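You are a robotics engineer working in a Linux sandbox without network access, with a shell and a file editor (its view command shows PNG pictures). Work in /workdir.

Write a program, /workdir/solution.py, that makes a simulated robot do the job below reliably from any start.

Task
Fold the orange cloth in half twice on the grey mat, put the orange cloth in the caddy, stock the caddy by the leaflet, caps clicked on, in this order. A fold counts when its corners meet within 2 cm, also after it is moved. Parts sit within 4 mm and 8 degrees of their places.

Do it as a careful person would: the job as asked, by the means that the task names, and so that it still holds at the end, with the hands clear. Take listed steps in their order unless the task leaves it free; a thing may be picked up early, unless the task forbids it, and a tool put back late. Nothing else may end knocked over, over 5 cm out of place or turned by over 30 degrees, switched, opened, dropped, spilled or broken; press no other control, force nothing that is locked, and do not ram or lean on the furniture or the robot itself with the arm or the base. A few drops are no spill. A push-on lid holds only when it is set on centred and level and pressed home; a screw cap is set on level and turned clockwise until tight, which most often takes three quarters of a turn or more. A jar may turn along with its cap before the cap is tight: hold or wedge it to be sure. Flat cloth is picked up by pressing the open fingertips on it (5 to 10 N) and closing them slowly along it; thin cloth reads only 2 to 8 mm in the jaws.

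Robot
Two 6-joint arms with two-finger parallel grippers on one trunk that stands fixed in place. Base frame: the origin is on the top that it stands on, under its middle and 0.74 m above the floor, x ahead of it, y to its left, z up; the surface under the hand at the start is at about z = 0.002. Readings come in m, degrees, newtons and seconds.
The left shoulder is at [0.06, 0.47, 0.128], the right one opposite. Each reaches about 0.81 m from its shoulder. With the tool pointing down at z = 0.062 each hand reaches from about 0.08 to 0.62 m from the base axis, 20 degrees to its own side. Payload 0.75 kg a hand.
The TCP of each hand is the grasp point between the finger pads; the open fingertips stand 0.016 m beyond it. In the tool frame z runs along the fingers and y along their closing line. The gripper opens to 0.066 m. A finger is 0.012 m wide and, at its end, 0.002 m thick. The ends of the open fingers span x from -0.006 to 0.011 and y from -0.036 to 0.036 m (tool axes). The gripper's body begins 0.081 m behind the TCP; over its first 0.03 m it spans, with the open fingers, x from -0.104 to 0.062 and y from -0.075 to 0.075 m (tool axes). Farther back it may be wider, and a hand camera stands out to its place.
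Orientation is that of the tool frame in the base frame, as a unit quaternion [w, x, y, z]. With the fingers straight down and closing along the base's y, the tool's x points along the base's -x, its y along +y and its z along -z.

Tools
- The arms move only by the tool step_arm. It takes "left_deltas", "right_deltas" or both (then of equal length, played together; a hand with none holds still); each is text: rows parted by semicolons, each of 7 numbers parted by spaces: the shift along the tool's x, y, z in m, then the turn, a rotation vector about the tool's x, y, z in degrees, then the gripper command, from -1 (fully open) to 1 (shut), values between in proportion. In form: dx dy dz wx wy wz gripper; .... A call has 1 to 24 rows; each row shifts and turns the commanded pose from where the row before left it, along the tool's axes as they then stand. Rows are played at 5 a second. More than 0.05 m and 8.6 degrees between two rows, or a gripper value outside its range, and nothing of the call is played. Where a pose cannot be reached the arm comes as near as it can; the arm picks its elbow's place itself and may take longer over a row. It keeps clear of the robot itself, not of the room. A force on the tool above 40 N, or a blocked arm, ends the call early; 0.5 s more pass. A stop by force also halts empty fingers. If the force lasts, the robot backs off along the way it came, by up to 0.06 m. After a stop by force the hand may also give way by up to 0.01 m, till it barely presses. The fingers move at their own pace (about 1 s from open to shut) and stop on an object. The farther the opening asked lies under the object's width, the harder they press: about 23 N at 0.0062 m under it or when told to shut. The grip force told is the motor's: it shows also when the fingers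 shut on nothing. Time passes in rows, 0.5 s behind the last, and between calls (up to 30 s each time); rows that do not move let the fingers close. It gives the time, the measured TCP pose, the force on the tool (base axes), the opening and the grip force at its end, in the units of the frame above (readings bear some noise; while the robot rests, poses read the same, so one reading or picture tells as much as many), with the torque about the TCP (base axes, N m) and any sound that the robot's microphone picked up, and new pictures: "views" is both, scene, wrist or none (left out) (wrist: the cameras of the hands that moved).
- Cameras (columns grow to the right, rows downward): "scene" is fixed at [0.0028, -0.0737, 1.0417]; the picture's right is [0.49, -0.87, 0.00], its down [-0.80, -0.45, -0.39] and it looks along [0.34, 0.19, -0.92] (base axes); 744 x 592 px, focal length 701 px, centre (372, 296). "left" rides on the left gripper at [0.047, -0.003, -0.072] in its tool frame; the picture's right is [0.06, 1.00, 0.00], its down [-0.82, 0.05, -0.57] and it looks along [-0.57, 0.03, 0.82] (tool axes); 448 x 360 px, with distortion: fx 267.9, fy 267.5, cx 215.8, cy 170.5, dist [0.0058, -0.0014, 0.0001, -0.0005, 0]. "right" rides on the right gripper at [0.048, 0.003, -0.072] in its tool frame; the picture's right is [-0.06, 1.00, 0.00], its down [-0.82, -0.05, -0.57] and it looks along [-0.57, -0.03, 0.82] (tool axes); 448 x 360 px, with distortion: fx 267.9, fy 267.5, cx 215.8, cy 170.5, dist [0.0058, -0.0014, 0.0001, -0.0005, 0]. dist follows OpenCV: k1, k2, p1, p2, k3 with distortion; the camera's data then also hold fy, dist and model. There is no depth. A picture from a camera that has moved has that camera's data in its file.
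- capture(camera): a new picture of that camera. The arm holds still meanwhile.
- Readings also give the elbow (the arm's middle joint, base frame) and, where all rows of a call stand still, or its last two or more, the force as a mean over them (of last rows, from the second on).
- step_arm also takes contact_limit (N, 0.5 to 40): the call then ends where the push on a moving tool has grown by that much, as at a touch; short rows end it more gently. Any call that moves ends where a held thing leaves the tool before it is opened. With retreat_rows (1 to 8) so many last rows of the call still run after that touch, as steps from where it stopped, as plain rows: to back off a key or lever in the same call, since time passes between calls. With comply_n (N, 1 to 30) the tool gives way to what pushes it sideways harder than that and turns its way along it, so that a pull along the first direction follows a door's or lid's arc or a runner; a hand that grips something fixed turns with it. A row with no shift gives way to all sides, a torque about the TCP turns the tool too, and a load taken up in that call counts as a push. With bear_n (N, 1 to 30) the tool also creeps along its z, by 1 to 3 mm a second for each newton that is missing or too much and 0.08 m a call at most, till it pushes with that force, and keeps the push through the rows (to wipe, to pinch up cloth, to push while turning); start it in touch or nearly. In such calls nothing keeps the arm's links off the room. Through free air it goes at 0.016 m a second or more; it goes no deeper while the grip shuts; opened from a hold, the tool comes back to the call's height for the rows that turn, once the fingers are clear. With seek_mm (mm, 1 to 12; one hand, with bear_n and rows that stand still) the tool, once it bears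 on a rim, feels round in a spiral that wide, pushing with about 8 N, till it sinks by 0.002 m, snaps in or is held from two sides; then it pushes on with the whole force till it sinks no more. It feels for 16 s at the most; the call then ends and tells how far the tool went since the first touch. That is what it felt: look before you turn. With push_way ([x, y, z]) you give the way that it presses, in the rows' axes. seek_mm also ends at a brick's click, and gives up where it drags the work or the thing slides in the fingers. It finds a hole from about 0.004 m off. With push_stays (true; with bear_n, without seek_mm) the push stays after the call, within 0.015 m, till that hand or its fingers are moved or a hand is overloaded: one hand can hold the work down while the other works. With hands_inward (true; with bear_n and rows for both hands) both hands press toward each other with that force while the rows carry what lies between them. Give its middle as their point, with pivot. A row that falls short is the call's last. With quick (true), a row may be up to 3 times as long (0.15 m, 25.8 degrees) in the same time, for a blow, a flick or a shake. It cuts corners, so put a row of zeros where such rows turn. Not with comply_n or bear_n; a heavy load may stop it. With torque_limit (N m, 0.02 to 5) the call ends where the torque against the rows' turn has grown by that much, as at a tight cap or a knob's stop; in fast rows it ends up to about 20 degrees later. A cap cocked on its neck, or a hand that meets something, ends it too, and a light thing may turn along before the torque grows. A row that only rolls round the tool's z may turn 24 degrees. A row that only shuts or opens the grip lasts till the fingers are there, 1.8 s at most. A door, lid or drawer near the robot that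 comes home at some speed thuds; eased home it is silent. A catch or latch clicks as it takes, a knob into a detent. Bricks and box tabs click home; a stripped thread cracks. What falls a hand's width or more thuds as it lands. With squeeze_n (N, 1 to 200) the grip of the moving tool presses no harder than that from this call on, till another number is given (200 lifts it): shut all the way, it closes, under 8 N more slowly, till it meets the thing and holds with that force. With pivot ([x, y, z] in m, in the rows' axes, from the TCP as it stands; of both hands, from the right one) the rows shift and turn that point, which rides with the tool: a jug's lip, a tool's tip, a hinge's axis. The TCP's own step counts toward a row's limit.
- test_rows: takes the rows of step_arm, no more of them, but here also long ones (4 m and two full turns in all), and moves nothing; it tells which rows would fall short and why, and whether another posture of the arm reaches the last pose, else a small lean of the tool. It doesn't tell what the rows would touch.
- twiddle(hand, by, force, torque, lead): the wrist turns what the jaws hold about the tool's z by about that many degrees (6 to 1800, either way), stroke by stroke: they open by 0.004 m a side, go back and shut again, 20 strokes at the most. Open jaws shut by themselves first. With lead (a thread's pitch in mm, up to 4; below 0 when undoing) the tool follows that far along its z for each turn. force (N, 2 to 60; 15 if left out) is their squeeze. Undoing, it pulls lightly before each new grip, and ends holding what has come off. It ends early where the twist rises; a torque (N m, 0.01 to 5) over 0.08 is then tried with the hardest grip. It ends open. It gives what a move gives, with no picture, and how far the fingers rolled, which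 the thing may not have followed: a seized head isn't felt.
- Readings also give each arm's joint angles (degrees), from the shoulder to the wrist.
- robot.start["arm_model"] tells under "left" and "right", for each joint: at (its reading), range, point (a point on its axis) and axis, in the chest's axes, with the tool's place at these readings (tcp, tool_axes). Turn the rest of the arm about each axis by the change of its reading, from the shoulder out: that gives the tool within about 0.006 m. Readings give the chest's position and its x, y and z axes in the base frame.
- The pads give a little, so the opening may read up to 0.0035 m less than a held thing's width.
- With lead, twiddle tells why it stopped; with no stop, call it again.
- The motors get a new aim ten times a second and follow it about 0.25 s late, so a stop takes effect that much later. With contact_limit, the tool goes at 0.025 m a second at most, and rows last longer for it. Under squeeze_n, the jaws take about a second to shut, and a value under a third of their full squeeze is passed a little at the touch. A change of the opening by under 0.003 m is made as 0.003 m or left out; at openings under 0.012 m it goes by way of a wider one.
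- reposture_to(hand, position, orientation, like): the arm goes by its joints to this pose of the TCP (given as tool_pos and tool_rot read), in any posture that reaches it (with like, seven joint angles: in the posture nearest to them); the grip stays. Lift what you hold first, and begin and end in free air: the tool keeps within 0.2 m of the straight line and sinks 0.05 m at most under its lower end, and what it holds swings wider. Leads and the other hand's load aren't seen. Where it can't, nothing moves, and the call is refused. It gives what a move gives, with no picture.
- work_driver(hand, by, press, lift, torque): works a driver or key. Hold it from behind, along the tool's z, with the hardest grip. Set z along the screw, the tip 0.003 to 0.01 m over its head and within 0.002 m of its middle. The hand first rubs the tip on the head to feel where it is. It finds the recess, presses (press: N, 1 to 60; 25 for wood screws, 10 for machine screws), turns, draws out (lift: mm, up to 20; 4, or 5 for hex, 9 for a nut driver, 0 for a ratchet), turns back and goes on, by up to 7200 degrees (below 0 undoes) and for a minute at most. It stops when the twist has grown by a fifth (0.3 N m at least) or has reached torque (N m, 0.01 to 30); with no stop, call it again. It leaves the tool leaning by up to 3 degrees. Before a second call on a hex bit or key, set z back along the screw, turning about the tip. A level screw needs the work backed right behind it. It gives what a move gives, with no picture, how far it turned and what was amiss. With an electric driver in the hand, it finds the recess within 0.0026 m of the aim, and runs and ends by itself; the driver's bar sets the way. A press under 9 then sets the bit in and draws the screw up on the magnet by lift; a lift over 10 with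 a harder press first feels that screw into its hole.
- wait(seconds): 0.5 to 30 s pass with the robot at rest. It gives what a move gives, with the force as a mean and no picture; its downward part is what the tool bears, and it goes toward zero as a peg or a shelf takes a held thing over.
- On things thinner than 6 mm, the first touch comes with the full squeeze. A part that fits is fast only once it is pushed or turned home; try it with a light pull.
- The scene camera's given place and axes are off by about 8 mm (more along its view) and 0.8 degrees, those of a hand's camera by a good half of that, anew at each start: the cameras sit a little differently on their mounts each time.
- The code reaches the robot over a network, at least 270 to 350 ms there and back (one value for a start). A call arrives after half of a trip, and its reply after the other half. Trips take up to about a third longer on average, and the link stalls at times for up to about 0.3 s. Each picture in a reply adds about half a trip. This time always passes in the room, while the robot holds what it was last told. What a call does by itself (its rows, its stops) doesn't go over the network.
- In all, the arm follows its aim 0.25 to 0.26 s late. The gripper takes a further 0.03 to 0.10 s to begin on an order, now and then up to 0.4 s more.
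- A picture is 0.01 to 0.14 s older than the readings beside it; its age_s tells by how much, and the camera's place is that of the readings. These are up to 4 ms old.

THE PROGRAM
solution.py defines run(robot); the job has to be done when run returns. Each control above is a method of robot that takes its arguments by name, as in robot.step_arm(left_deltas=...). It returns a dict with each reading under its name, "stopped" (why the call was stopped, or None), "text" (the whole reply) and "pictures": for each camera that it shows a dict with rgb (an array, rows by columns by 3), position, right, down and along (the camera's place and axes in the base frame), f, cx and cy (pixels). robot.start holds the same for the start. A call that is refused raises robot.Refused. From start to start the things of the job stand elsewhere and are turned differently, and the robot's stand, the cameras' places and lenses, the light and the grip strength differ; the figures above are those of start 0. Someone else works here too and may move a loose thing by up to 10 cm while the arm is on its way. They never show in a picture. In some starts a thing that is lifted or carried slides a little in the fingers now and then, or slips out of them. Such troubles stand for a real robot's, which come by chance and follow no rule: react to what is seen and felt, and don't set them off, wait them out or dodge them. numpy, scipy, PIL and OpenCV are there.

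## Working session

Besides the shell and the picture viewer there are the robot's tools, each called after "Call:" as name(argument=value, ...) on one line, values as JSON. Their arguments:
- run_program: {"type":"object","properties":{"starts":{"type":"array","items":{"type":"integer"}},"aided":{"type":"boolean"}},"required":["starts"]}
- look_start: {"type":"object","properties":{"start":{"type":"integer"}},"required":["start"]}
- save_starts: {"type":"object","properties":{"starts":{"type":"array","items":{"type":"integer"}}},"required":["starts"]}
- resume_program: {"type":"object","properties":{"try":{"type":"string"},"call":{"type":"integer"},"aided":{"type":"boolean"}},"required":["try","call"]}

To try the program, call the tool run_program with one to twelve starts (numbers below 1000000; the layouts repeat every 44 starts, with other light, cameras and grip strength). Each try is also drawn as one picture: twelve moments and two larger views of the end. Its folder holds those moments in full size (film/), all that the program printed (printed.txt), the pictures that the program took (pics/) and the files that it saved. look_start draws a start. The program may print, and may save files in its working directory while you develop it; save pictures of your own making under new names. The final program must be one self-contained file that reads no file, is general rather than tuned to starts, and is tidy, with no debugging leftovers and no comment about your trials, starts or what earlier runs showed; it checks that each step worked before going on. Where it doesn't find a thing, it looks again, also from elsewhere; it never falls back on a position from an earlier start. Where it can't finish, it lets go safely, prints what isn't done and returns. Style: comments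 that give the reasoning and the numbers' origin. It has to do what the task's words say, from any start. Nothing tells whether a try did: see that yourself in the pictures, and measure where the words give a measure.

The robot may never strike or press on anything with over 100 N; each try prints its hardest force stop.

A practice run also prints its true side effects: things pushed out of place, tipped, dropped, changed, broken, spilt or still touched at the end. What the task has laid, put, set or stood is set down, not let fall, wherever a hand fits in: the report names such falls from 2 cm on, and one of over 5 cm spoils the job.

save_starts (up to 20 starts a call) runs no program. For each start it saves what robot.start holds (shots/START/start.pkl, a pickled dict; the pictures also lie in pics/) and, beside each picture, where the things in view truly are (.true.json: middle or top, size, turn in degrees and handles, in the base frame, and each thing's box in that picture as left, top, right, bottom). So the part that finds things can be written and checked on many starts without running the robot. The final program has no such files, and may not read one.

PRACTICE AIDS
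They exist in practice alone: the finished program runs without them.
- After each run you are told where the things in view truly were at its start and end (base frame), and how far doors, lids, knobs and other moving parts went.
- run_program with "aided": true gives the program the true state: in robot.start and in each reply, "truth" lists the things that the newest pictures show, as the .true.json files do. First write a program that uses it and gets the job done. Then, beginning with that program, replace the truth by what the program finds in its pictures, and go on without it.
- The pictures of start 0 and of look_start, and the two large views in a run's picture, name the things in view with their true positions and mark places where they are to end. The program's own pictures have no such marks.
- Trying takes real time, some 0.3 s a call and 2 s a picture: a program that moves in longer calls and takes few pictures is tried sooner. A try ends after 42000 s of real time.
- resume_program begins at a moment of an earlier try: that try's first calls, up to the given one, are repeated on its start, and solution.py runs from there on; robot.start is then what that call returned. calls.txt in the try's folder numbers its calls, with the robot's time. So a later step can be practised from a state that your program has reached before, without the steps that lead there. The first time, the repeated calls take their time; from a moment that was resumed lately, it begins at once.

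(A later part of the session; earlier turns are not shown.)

View /workdir/dev/v/a.png

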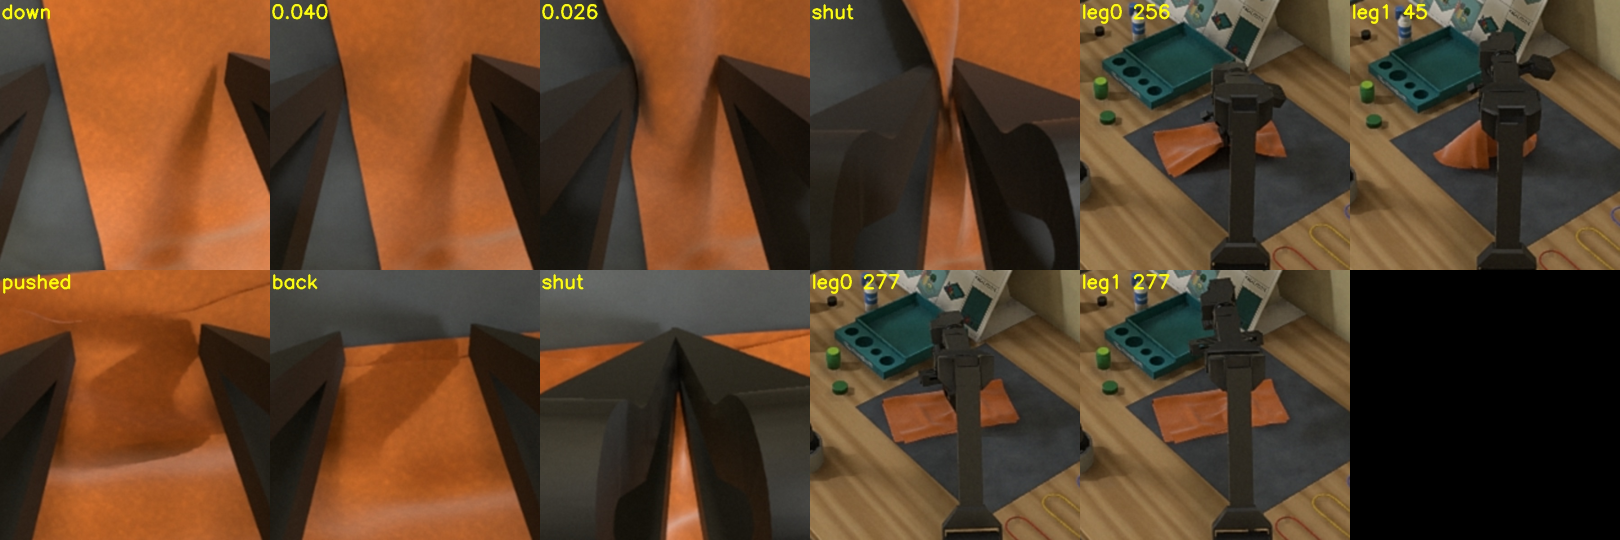

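```bash
cd /workdir; wc -l src/*.py dev/*.py dev/*.sh; cat src/g_cloth.py
```

```text
   171 src/a_kin.py
   475 src/b_view.py
   216 src/c_arm.py
   168 src/d_room.py
   180 src/e_find.py
   163 src/f_sheet.py
   187 src/g_cloth.py
   199 src/g_fold.py
   322 src/h_stock.py
    95 dev/base.py
    16 dev/build.py
    12 dev/c1.py
    20 dev/c2.py
    13 dev/c3.py
   103 dev/cal1.py
    35 dev/cal2.py
    34 dev/cal3.py
    43 dev/cal4.py
    93 dev/cl.py
   101 dev/cl2.py
   111 dev/cl3.py
    25 dev/col.py
     6 dev/ed.py
    29 dev/fake.py
    40 dev/fing.py
    17 dev/fr.py
    21 dev/fr2.py
    31 dev/fr3.py
    12 dev/g1.py
    30 dev/g2.py
    15 dev/g3.py
    26 dev/h1.py
   124 dev/hook.py
    22 dev/k1.py
  2223 dev/lib.py
    25 dev/logv.py
    17 dev/mont.py
    15 dev/mv.py
    28 dev/p1.py
     5 dev/p2.py
    16 dev/p3.py
    14 dev/p4.py
     9 dev/p5.py
    84 dev/pa1.py
    10 dev/pv.py
     9 dev/q1.py
     8 dev/q2.py
    44 dev/replay.py
     5 dev/sv.py
    28 dev/t1.py
     8 dev/t2.py
     4 dev/t3.py
    22 dev/t4.py
    11 dev/t5.py
     4 dev/t6.py
    11 dev/t7.py
    25 dev/top.py
    16 dev/x1.py
    54 dev/x10.py
     4 dev/x11.py
     7 dev/x12.py
    18 dev/x13.py
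     4 dev/x14.py
     5 dev/x15.py
     4 dev/x16.py
    26 dev/x17.py
    22 dev/x18.py
    23 dev/x19.py
    16 dev/x2.py
     4 dev/x20.py
    17 dev/x3.py
    15 dev/x4.py
    24 dev/x5.py
    12 dev/x6.py
    24 dev/x7.py
     8 dev/x8.py
     7 dev/x9.py
     1 dev/at.sh
     2 dev/c.sh
     3 dev/d.sh
     1 dev/l.sh
     1 dev/r.sh
  6098 total
# ---------------------------------------------------------------------------------------------
# Handling the cloth
# ---------------------------------------------------------------------------------------------

PINCH = 0.032       # a narrower pinch raises too low a pleat to hold
WEDGE = 0.062
MARGIN = 0.010
ROLL = 0.015        # the half that is laid below goes the outer way round the bend, and comes out so much shorter
# The headings along which the two folds are laid. They bring the corner that holds all four layers
# nearest to the left hand, which alone reaches the caddy.
STRIP_WAY, PACKET_WAY = 68, 182
LEANS = range(-30, 46, 5)
BANKS = (0, -15, 15, -30, 30, -45, 45)


def raised(stance, z):
    """Poses with the lowest corner of the fingertips, which are 0.01 wide, at this height."""
    return {side: tip_pose(at_height(tip, z + 0.005 * abs(np.sin(np.radians(angles[1])))), angles)
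            for side, (tip, angles) in stance.items()}


def one_step(poses):
    return {side: [pose] for side, pose in poses.items()}


def shifted(arms, side, shift):
    p, R = arms.pose(side)
    return p + shift, R


def rise(arms, sides, height=0.05):
    return arms.move_all({side: [shifted(arms, side, UP * 0.02), shifted(arms, side, UP * height)]
                          for side in sides}, step=0.012)


def bear(arms, side, opening, rows, force=5, **options):
    """Press straight down with the 5 N that take hold of cloth."""
    return arms.play({side: [(arms.joints(side), opening)] * rows}, bear_n=force,
                     push_way=(-arms.pose(side)[1][2]).round(4).tolist(), **options)


def lower(arms, stance, top):
    """Bring the fingertips to just over the cloth; the arms are too stiff to go further unfelt."""
    arms.move_all(one_step(raised(stance, top + 0.012)), step=0.01, rest=1)
    arms.settle(raised(stance, top + 0.008), 0.0015)
    arms.move_all(one_step(raised(stance, top + 0.004)), rest=1)


def come_down(arms, sheet, stance, opening, top=CLOTH_Z, at_hems=()):
    """Lower the hands after a close look. Gives the stance as that mends it, or None if the cloth is gone.

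    Only hands at a flat hem are mended: the camera looks aslant, and so misplaces what is raised.
    """
    arms.jaws.update(dict.fromkeys(stance, opening))
    travel(arms, raised(stance, top + 0.05), look=True)
    mended = {}
    for side, (tip, angles) in stance.items():
        view = arms.view(side)
        shift = sheet.shift_in(view, tip) if side in at_hems else 0
        if shift is None or not sheet.still_in(view, tip):
            dbg("## GONE")  #DBG
            return None
        mended[side] = tip + shift, angles
    lower(arms, mended, top)
    return mended


def holds_cloth(arms, side):
    """One layer reads 0.0012, a pleat 0.002 and more, and empty fingers less than 0.0005."""
    return arms.opening(side) > 0.001


def take(arms, sheet, stance, opening, top=CLOTH_Z, at_hems=()):
    """Pinch the cloth and lift it a little. Says whether all hands hold it; if not, all let go."""
    stance = come_down(arms, sheet, stance, opening, top, at_hems)
    if not stance:
        return False
    for side, (tip, angles) in stance.items():
        for attempt in range(3):
            if attempt:     # the edge slid out of the fingers, so they go a little further in
                tip = tip + 0.003 * unit(at_height(sheet.middle - tip, 0))
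                arms.jaws[side] = opening
                rise(arms, [side], 0.025)
                lower(arms, {side: (tip, angles)}, top)
            bear(arms, side, opening, 5, squeeze_n=200)
            bear(arms, side, 0, 1, squeeze_n=20)    # under a limit the jaws shut within the one row
            dbg("pinch", side, arms.opening(side))  #DBG
            if holds_cloth(arms, side):
                break
    if all(holds_cloth(arms, side) for side in stance):
        arms.move_all(one_step(raised(stance, 0.04)), step=0.008, tied=True)
        dbg_leg(arms, 0)  #DBG
        if all(holds_cloth(arms, side) for side in stance):
            return True
        arms.move_all(one_step(raised(stance, 0.014)), step=0.008, tied=True)
    dbg("## MISS", [arms.opening(side) for side in stance])  #DBG
    let_go(arms, stance)
    return False


def let_go(arms, sides, opening=0.026):
    arms.set_jaws(dict.fromkeys(sides, opening), rows=2)
    rise(arms, sides)


def swung(before, after):
    """Routes from stance to stance. Two hands go round their middle, which keeps the cloth taut."""
    steps = np.linspace(0, 1, 7)
    routes = {side: between(side, tip_pose(*before[side]), tip_pose(*after[side]), steps) for side in after}
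    if len(routes) == 2:
        tips = [np.array([p + R @ TIP for p, R in routes[side]]) for side in SHOULDER]
        lines = tips[0] - tips[1]
        slack = (np.linspace(norm(lines[0]), norm(lines[-1]), len(steps)) - norm(lines))[:, None] * unit(lines)
        for side, sign in zip(SHOULDER, (1, -1)):
            routes[side] = [(p + sign * gap / 2, R) for (p, R), gap in zip(routes[side], slack)]
    return {side: route[1:] for side, route in routes.items()}


def lay(arms, plan, opening=0.026):
    """Follow a plan of plan_laying() and let go. If one hand loses the cloth, the other lays it down."""
    paces = [(0.015, 2), (0.015, 4)] + [(0.012, 0)] * (len(plan) - 4) + [(0.006, 1)]   # the rests calm its swing
    for k, (step, rest) in enumerate(paces, 1):
        routes = swung(plan[1], plan[2]) if k == 2 else {side: [tip_pose(*place)] for side, place in plan[k].items()}
        if not (arms.move_all(routes, step=step, rest=rest, tied=True)
                or arms.move_all({side: route[-1:] for side, route in routes.items()}, step=step, rest=rest, tied=True)):
            dbg("## STOP", arms.reply["stopped"])  #DBG
            break
        dbg_leg(arms, k)  #DBG
    dbg("laid with", [arms.opening(side) for side in plan[0]], [arms.reply[side + "_contact_force"] for side in plan[0]])  #DBG
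    let_go(arms, plan[0], opening)


def corner_choices(corner, along, across):
    """Pinches at a corner with the pleat along one edge, so that it sends no wave into the cloth."""
    tip = corner + toward(along) * 0.009 + toward(across) * (PINCH / 2 + 0.004)
    return [(2 * abs(off), tip, (along + flip + off, lean, 0))
            for flip in (0, 180) for off in range(-48, 49, 8) for lean in LEANS]


def edge_choices(edge, inward):
    """Pinches whose pleat runs inward from an edge."""
    return [(3 * abs(off), edge + toward(inward) * 0.01, (inward + flip + off, lean, 0))
            for flip in (0, 180) for off in (0, -6, 6, -12, 12) for lean in LEANS]


def margin_choices(edge, inward, inset):
    """The same with the fingertips leaning so that only their outer corners touch, at this inset."""
    return [(0, edge + toward(inward) * (inset + 0.005 * np.cos(np.radians(lean))), (inward + flip, sign * lean, 0))
            for flip, sign in ((0, 1), (180, -1)) for lean in LEANS if lean >= 10]


def carried(room, before, tips, yaws):
    """The next stance: at these places, at about these yaws and tilted as need be.

    No wrist may pass the end of its range: it would roll back the long way and wring the cloth.
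    """
    choices = {}
    for side, (_, (yaw, *tilt)) in before.items():
        roll = wrist_roll(side, before[side]) - (yaws[side] - yaw)
        places = [(2 * abs(off) + np.hypot(lean - tilt[0], bank - tilt[1]) / 2, tips[side], (yaws[side] + off, lean, bank))
                  for off in (0, -12, 12, -24, 24) for lean in LEANS for bank in BANKS]
        choices[side] = [choice for choice in places if abs(wrist_roll(side, choice[1:]) - roll) < 130]
    return best_stance(room, choices, 0)


def glide(length, drag):
    """Stops (way still to go, height) that brush a hanging cloth's hem on the mat and lay it down.

    The hands go further than they sink, by drag, which sweeps the hem back and pulls it straight.
    """
    return [(length + drag, length + 0.02), (length - 0.025, length - 0.03), (0.012, 0.03), (0, 0.014)]


def plan_laying(room, choices, opening, ends, turns, way, stops):
    """Stances that pinch the cloth, lift it straight up, turn it and go along way to the ends, or None."""
    for stance in good_stances(room, choices, opening, (0, 0.05)):
        yaws = {side: angles[0] for side, (_, angles) in stance.items()}
        legs = [({side: at_height(tip, stops[0][1]) for side, (tip, _) in stance.items()}, yaws)]
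        legs += [({side: at_height(end - toward(way) * back, z) for side, end in ends.items()},
                  {side: yaws[side] + turns[side] for side in stance}) for back, z in stops]
        plan = [stance]
        for tips, turned in legs:
            plan.append(plan[-1] and carried(room, plan[-1], tips, turned))
        dbg_plan(plan)  #DBG
        if plan[-1]:
            return plan
    return None
```

```bash
cd /workdir; cat src/g_fold.py; cat dev/x19.py
```

```text
# ---------------------------------------------------------------------------------------------
# Spreading and folding
# ---------------------------------------------------------------------------------------------

def spread(arms, room, sheet, handled):
    """Hang the cloth by two neighbouring corners and lay it out, so that it trails as it lay.

    Gives the way that it was laid, 1 for ahead and -1 for back, or 0 if no such corners are in reach.
    handled: where the last tries pinched it or left its held corners; others are tried first.
    """
    options = []
    for doubt, ends in sheet.hems():
        for (left, right), way in zip(itertools.permutations(ends), (-1, 1)):
            turn = abs(wrap(heading(left[0] - right[0]) - 90))
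            again = [sum(norm(corner - p) < 0.03 for p in handled) for corner, _, _ in ends]
            if turn < 100:
                options.append((doubt + turn / 10 + 30 * sum(again) + 150 * min(again), way, {"left": left, "right": right}))
    for doubt, way, corners in sorted((option for option in options if option[0] < 330), key=lambda option: option[0])[:6]:
        # The hem is held a little taut, and laid 0.02 beyond its place, which the tug takes back.
        ends = {side: work_place(room.world) + [way * (SIDE / 2 + 0.02), sign * (SIDE / 2 - 0.007), 0]
                for side, sign in zip(SHOULDER, (1, -1))}
        choices = {side: corner_choices(at_height(p, CLOTH_Z), along, across) for side, (p, along, across) in corners.items()}
        turns = {side: wrap(along - corners[side][1]) for side, along in zip(SHOULDER, (-90, 90))}
        plan = plan_laying(room, choices, PINCH, ends, turns, 90 - 90 * way, glide(SIDE - 0.03, 0.04))
        if plan:
            dbg_pair(doubt, corners, way)  #DBG
            if take(arms, sheet, plan[0], PINCH):
                lay(arms, plan, 0.034)
                handled[:] = ends.values()
            else:
                handled += [corner for corner, _, _ in corners.values()]
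            return way
    return 0


def toss(arms, room, sheet, count):
    """Hang the cloth by one point and draw it out over the mat, which turns other corners up."""
    place = work_place(room.world)
    points = [sheet.rim[k] + toward(inward) * 0.03 for _, k, inward in sheet.peaks()[:4]] + [sheet.middle]
    for way, p, side in itertools.product(np.roll([-60, 70, -90, 40], -count), points, ("right", "left")):
        choices = [(0, at_height(p, CLOTH_Z), (yaw, lean, 0)) for yaw in range(-180, 180, 20) for lean in LEANS]
        plan = plan_laying(room, {side: choices}, PINCH, {side: place + toward(way) * 0.13}, {side: 0}, way, glide(0.28, 0))
        if plan:
            dbg("## toss", side)  #DBG
            if take(arms, sheet, plan[0], PINCH):
                lay(arms, plan, 0.034)
            return
    raise Trouble("the cloth lies out of reach")


def tug(arms, room, sheet, way):
    """Draw the cloth by two corners ahead (way 1) or back (-1); that unrolls the hem which trails.

    Shut fingertips do it by friction, as a pinch would roll another hem. They also go apart as far
    as the corners are short of the cloth's width. Says whether the corners are in reach.
    """
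    frame = sheet.frame(0)
    outward = {"left": 90 - 45 * way, "right": 45 * way - 90}
    corners = {side: sheet.nearest(frame[k] + toward(outward[side]) * 0.02)
               for side, k in zip(SHOULDER, (0, 3) if way > 0 else (1, 2))}
    across = corners["left"] - corners["right"]
    apart = unit(across) * np.clip(SIDE + 0.001 - norm(across), 0, 0.03) / 2
    stance = best_stance(room, {side: [(0, at_height(p - toward(outward[side]) * 0.016, CLOTH_Z), (yaw, lean, 0))
                                       for yaw in range(0, 360, 20) for lean in LEANS]
                                for side, p in corners.items()}, 0, (0, 0.05))
    dbg_plan([stance])  #DBG
    if stance and come_down(arms, sheet, stance, 0):
        tracks = arms.track({side: [shifted(arms, side, toward(0) * way * 0.05 + apart * sign)]
                             for side, sign in zip(SHOULDER, (1, -1))}, 0.008)
        arms.play({side: [(arms.joints(side), 0)] * 4 + track + track[-1:] for side, track in tracks.items()}, bear_n=4)
        rise(arms, stance)
    return bool(stance)


def fold(arms, room, sheet, choices, middle, way, drag, opening, top, at_hems):
    """Pinch both ends of the crease to be, so that the cloth hangs doubled, and lay it down so.

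    The crease ends up through middle, facing that way. Says whether the cloth was lifted.
    """
    line = choices["left"][0][1] - choices["right"][0][1]
    turn = wrap(way + 90 - heading(line), 180)
    ends = {side: middle + sign * rot_z(turn) @ line / 2 for side, sign in zip(SHOULDER, (1, -1))}
    plan = plan_laying(room, choices, opening, ends, dict.fromkeys(SHOULDER, turn), way, glide(SIDE / 2, drag))
    if not (plan and take(arms, sheet, plan[0], opening, top, at_hems)):
        return False
    lay(arms, plan)
    return True


def fold_first(arms, room, sheet):
    """The far half, which ends up below, is made longer by the MARGIN, for the second fold's pinch."""
    frame = sheet.frame(0)
    points = {side: (frame[near] + frame[far]) / 2 - unit(frame[far] - frame[near]) * (MARGIN + ROLL) / 2
              for side, near, far in (("left", 1, 0), ("right", 2, 3))}
    choices = {}
    for side, other in itertools.permutations(points):
        inward = heading(points[other] - points[side])
        edge = sheet.edge(points[side] + toward(inward) * 0.05, inward + 180)
        choices[side] = edge_choices(at_height(edge, CLOTH_Z), inward)
    return fold(arms, room, sheet, choices, work_place(room.world) + [0.02, 0.1, 0], STRIP_WAY, 0.05, PINCH, CLOTH_Z, SHOULDER)


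def fold_second(arms, room, sheet):
    """A pinch takes only the layer on top, so the open side is held by the lower layer's margin."""
    frame = sheet.frame(STRIP_WAY)
    frame += unit(frame[3] - frame[0]) * ROLL / 2
    open_side, closed_side = (frame[1] + frame[2]) / 2, (frame[0] + frame[3]) / 2
    out = heading(open_side - closed_side)
    choices = {side: margin_choices(at_height(sheet.edge(p - toward(way) * 0.05, way), 0.005), way + 180, inset)
               for side, p, way, inset in (("left", closed_side, out + 180, 0.005), ("right", open_side, out, 0.004))}
    return fold(arms, room, sheet, choices, work_place(room.world) + [-0.1, 0.06, 0], PACKET_WAY, 0.07, PINCH + 0.004, 0.005, ["right"])


def flaws(sheet, way, length, width):
    """How far the sides are off a rectangle's, and how far its corners lie off the outline."""
    sides, gaps = sheet.shape(way)
    return sides - [length, width, length, width], gaps


def is_flat(sheet):
    sides, gaps = flaws(sheet, 0, SIDE, SIDE)
    return sheet.area > 0.98 and np.abs(sides - 0.002).max() < 0.007 and gaps.max() < 0.008


def is_strip(sheet):
    sides, gaps = flaws(sheet, STRIP_WAY, (SIDE + MARGIN) / 2, SIDE)
    return 0.48 < sheet.area < 0.57 and np.abs(sides - [0, 0.004, 0, 0.004]).max() < 0.013 and gaps.max() < 0.012


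def is_packet(sheet):
    sides, gaps = flaws(sheet, PACKET_WAY, SIDE / 2, (SIDE + MARGIN) / 2)
    return 0.23 < sheet.area < 0.3 and np.abs(sides).max() < 0.014 and gaps.max() < 0.014


def flatten(arms, room, count):
    """Spread and tug the cloth till it lies flat and square. Gives it as it then lies."""
    way, areas, handled = 0, [], []
    for _ in range(14):
        sheet = look_at_cloth(arms)
        dbg_look(arms, sheet, 0)  #DBG
        if is_flat(sheet):
            return sheet
        # Tugs go to and fro, the first against the way it was laid, as long as two of them gain anything.
        areas.append(sheet.area)
        if way and sheet.area > 0.86 and (len(areas) < 4 or len(areas) < 6 and areas[-1] > areas[-3] + 0.015):
            way = -way
            if tug(arms, room, sheet, way):
                continue
        way, areas = spread(arms, room, sheet, handled), []
        if not way:
            toss(arms, room, sheet, next(count))
    raise Trouble("the cloth could not be spread")


def is_stowed(sheet, world):
    """Whether it lies within the tray's walls, still about a quarter of the cloth in size."""
    beyond = np.abs(world.own("caddy", sheet.rim) - TRAY_MIDDLE)[:, :2] - TRAY_HALF
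    dbg("beyond", beyond.max(0))  #DBG
    return beyond.max() < 0.01 and 0.19 < sheet.area < 0.31


def stow(arms, room, sheet):
    """Carry the packet by the corner where both creases meet, and lay it along a diagonal of the tray.

    The fingers close on that corner from outside, so no layer is dragged over another, and the
    four free corners all hang straight below it.
    """
    _, free, _, closed = sheet.frame(PACKET_WAY)
    diagonal, inset = heading(closed - free), 0.024
    length = norm(closed - free) - inset
    choices = [(abs(off), at_height(closed - toward(diagonal) * inset, MAT_TOP), (diagonal + flip + off, lean, 0))
               for flip in (0, 180) for off in (0, -10, 10) for lean in LEANS]
    first = wrap(heading(room.world.pose("caddy")[1][:, 0]) + 45 - diagonal, 90)
    for turn in sorted(first + np.array([-90, 0, 90]), key=abs):
        end = room.world.point("caddy", TRAY_MIDDLE) + toward(diagonal + turn) * (length - 0.095)
        stops = [(length + 0.015, length + 0.07)] + glide(length, 0.015)
        plan = plan_laying(room, {"left": choices}, WEDGE, {"left": end}, {"left": turn}, diagonal + turn, stops)
        if plan:
            travel(arms, {"right": PARKED["right"]})
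            if take(arms, sheet, plan[0], WEDGE, MAT_TOP):
                lay(arms, plan, 0.034)
            return


def fold_and_stow(arms, room):
    """Each step starts from what a look finds; after a poor one the cloth is spread out again."""
    count = itertools.count()
    for _ in range(2):
        sheet = flatten(arms, room, count)
        for lies_ready, step in ((is_flat, fold_first), (is_strip, fold_second), (is_packet, stow)):
            for _ in range(3):
                if lies_ready(sheet):
                    step(arms, room, sheet)
                    sheet = look_at_cloth(arms, step is stow)
                    dbg_look(arms, sheet, [fold_first, fold_second, stow].index(step) + 1)  #DBG
                    if step is stow and is_stowed(sheet, room.world):
                        return
        toss(arms, room, sheet, next(count))
    raise Trouble("the cloth is not folded and in the caddy")
def snap(arms,name):
    im=cv2.resize(np.ascontiguousarray(arms.view('right').rgb[60:300,100:340,::-1]),(600,600),interpolation=cv2.INTER_CUBIC);cv2.putText(im,name,(3,40),0,1.4,(0,255,255),3);dbg_img('S_t',im)
def main(robot):
    arms,e=dbg_resume(robot);room=Room(arms.world);S='right';FILM[0]=1
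    sh=look_at_cloth(arms);dbg_corners(arms);q=sh.frame(STRIP_WAY);mid=(q[1]+q[2])/2;out=heading(mid-(q[0]+q[3])/2)
    edge=sh.edge(mid-toward(out)*.05,out)
    if MODE=='Y':
        op=.056;ch=[(0,at_height(edge-toward(out)*(op/2-.004),.003),(out+f*90,0,f*7)) for f in(1,-1)]
        st=best_stance(room,{S:ch},op,(0,.05));st=come_down(arms,sh,st,op,.005,[S])
        bear(arms,S,op,5,4,squeeze_n=200);snap(arms,'down')
        for o in(.04,.026):bear(arms,S,o,1,4);snap(arms,'%.3f'%o)
        bear(arms,S,0,1,4,squeeze_n=20)
    if MODE=='N':
        op=.04;L=25;ch=[(0,at_height(edge-toward(out)*(.012-.0045),.003),(out+180+f,-s*L,0)) for f,s in((0,1),(180,-1))]
        st=best_stance(room,{S:ch},op,(0,.05));st=come_down(arms,sh,st,op,.005,[S]);tip,ang=st[S]
        tr=arms.track({S:[shifted(arms,S,-toward(out)*.024)]},.005)[S]
        arms.play({S:[(arms.joints(S),op)]*4+tr+tr[-1:]},bear_n=4,push_way=(-arms.pose(S)[1][2]).round(4).tolist());dbg('pinch moved',arms.tip(S)-tip);snap(arms,'pushed')
        rise(arms,[S],.025);st={S:(edge-toward(out)*(.013-.0045),ang)};lower(arms,st,.004);snap(arms,'back')
        bear(arms,S,op,5,squeeze_n=200);bear(arms,S,0,1,squeeze_n=20)
    dbg('pinch',arms.opening(S));snap(arms,'shut');tip,ang=st[S]
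    for k,z in enumerate((.04,.12)):arms.move(S,tip_pose(at_height(tip,z),ang),step=.01,tied=True,rest=1);dbg_leg(arms,k)
    dbg('pinch',arms.opening(S))
MODE='N'
```

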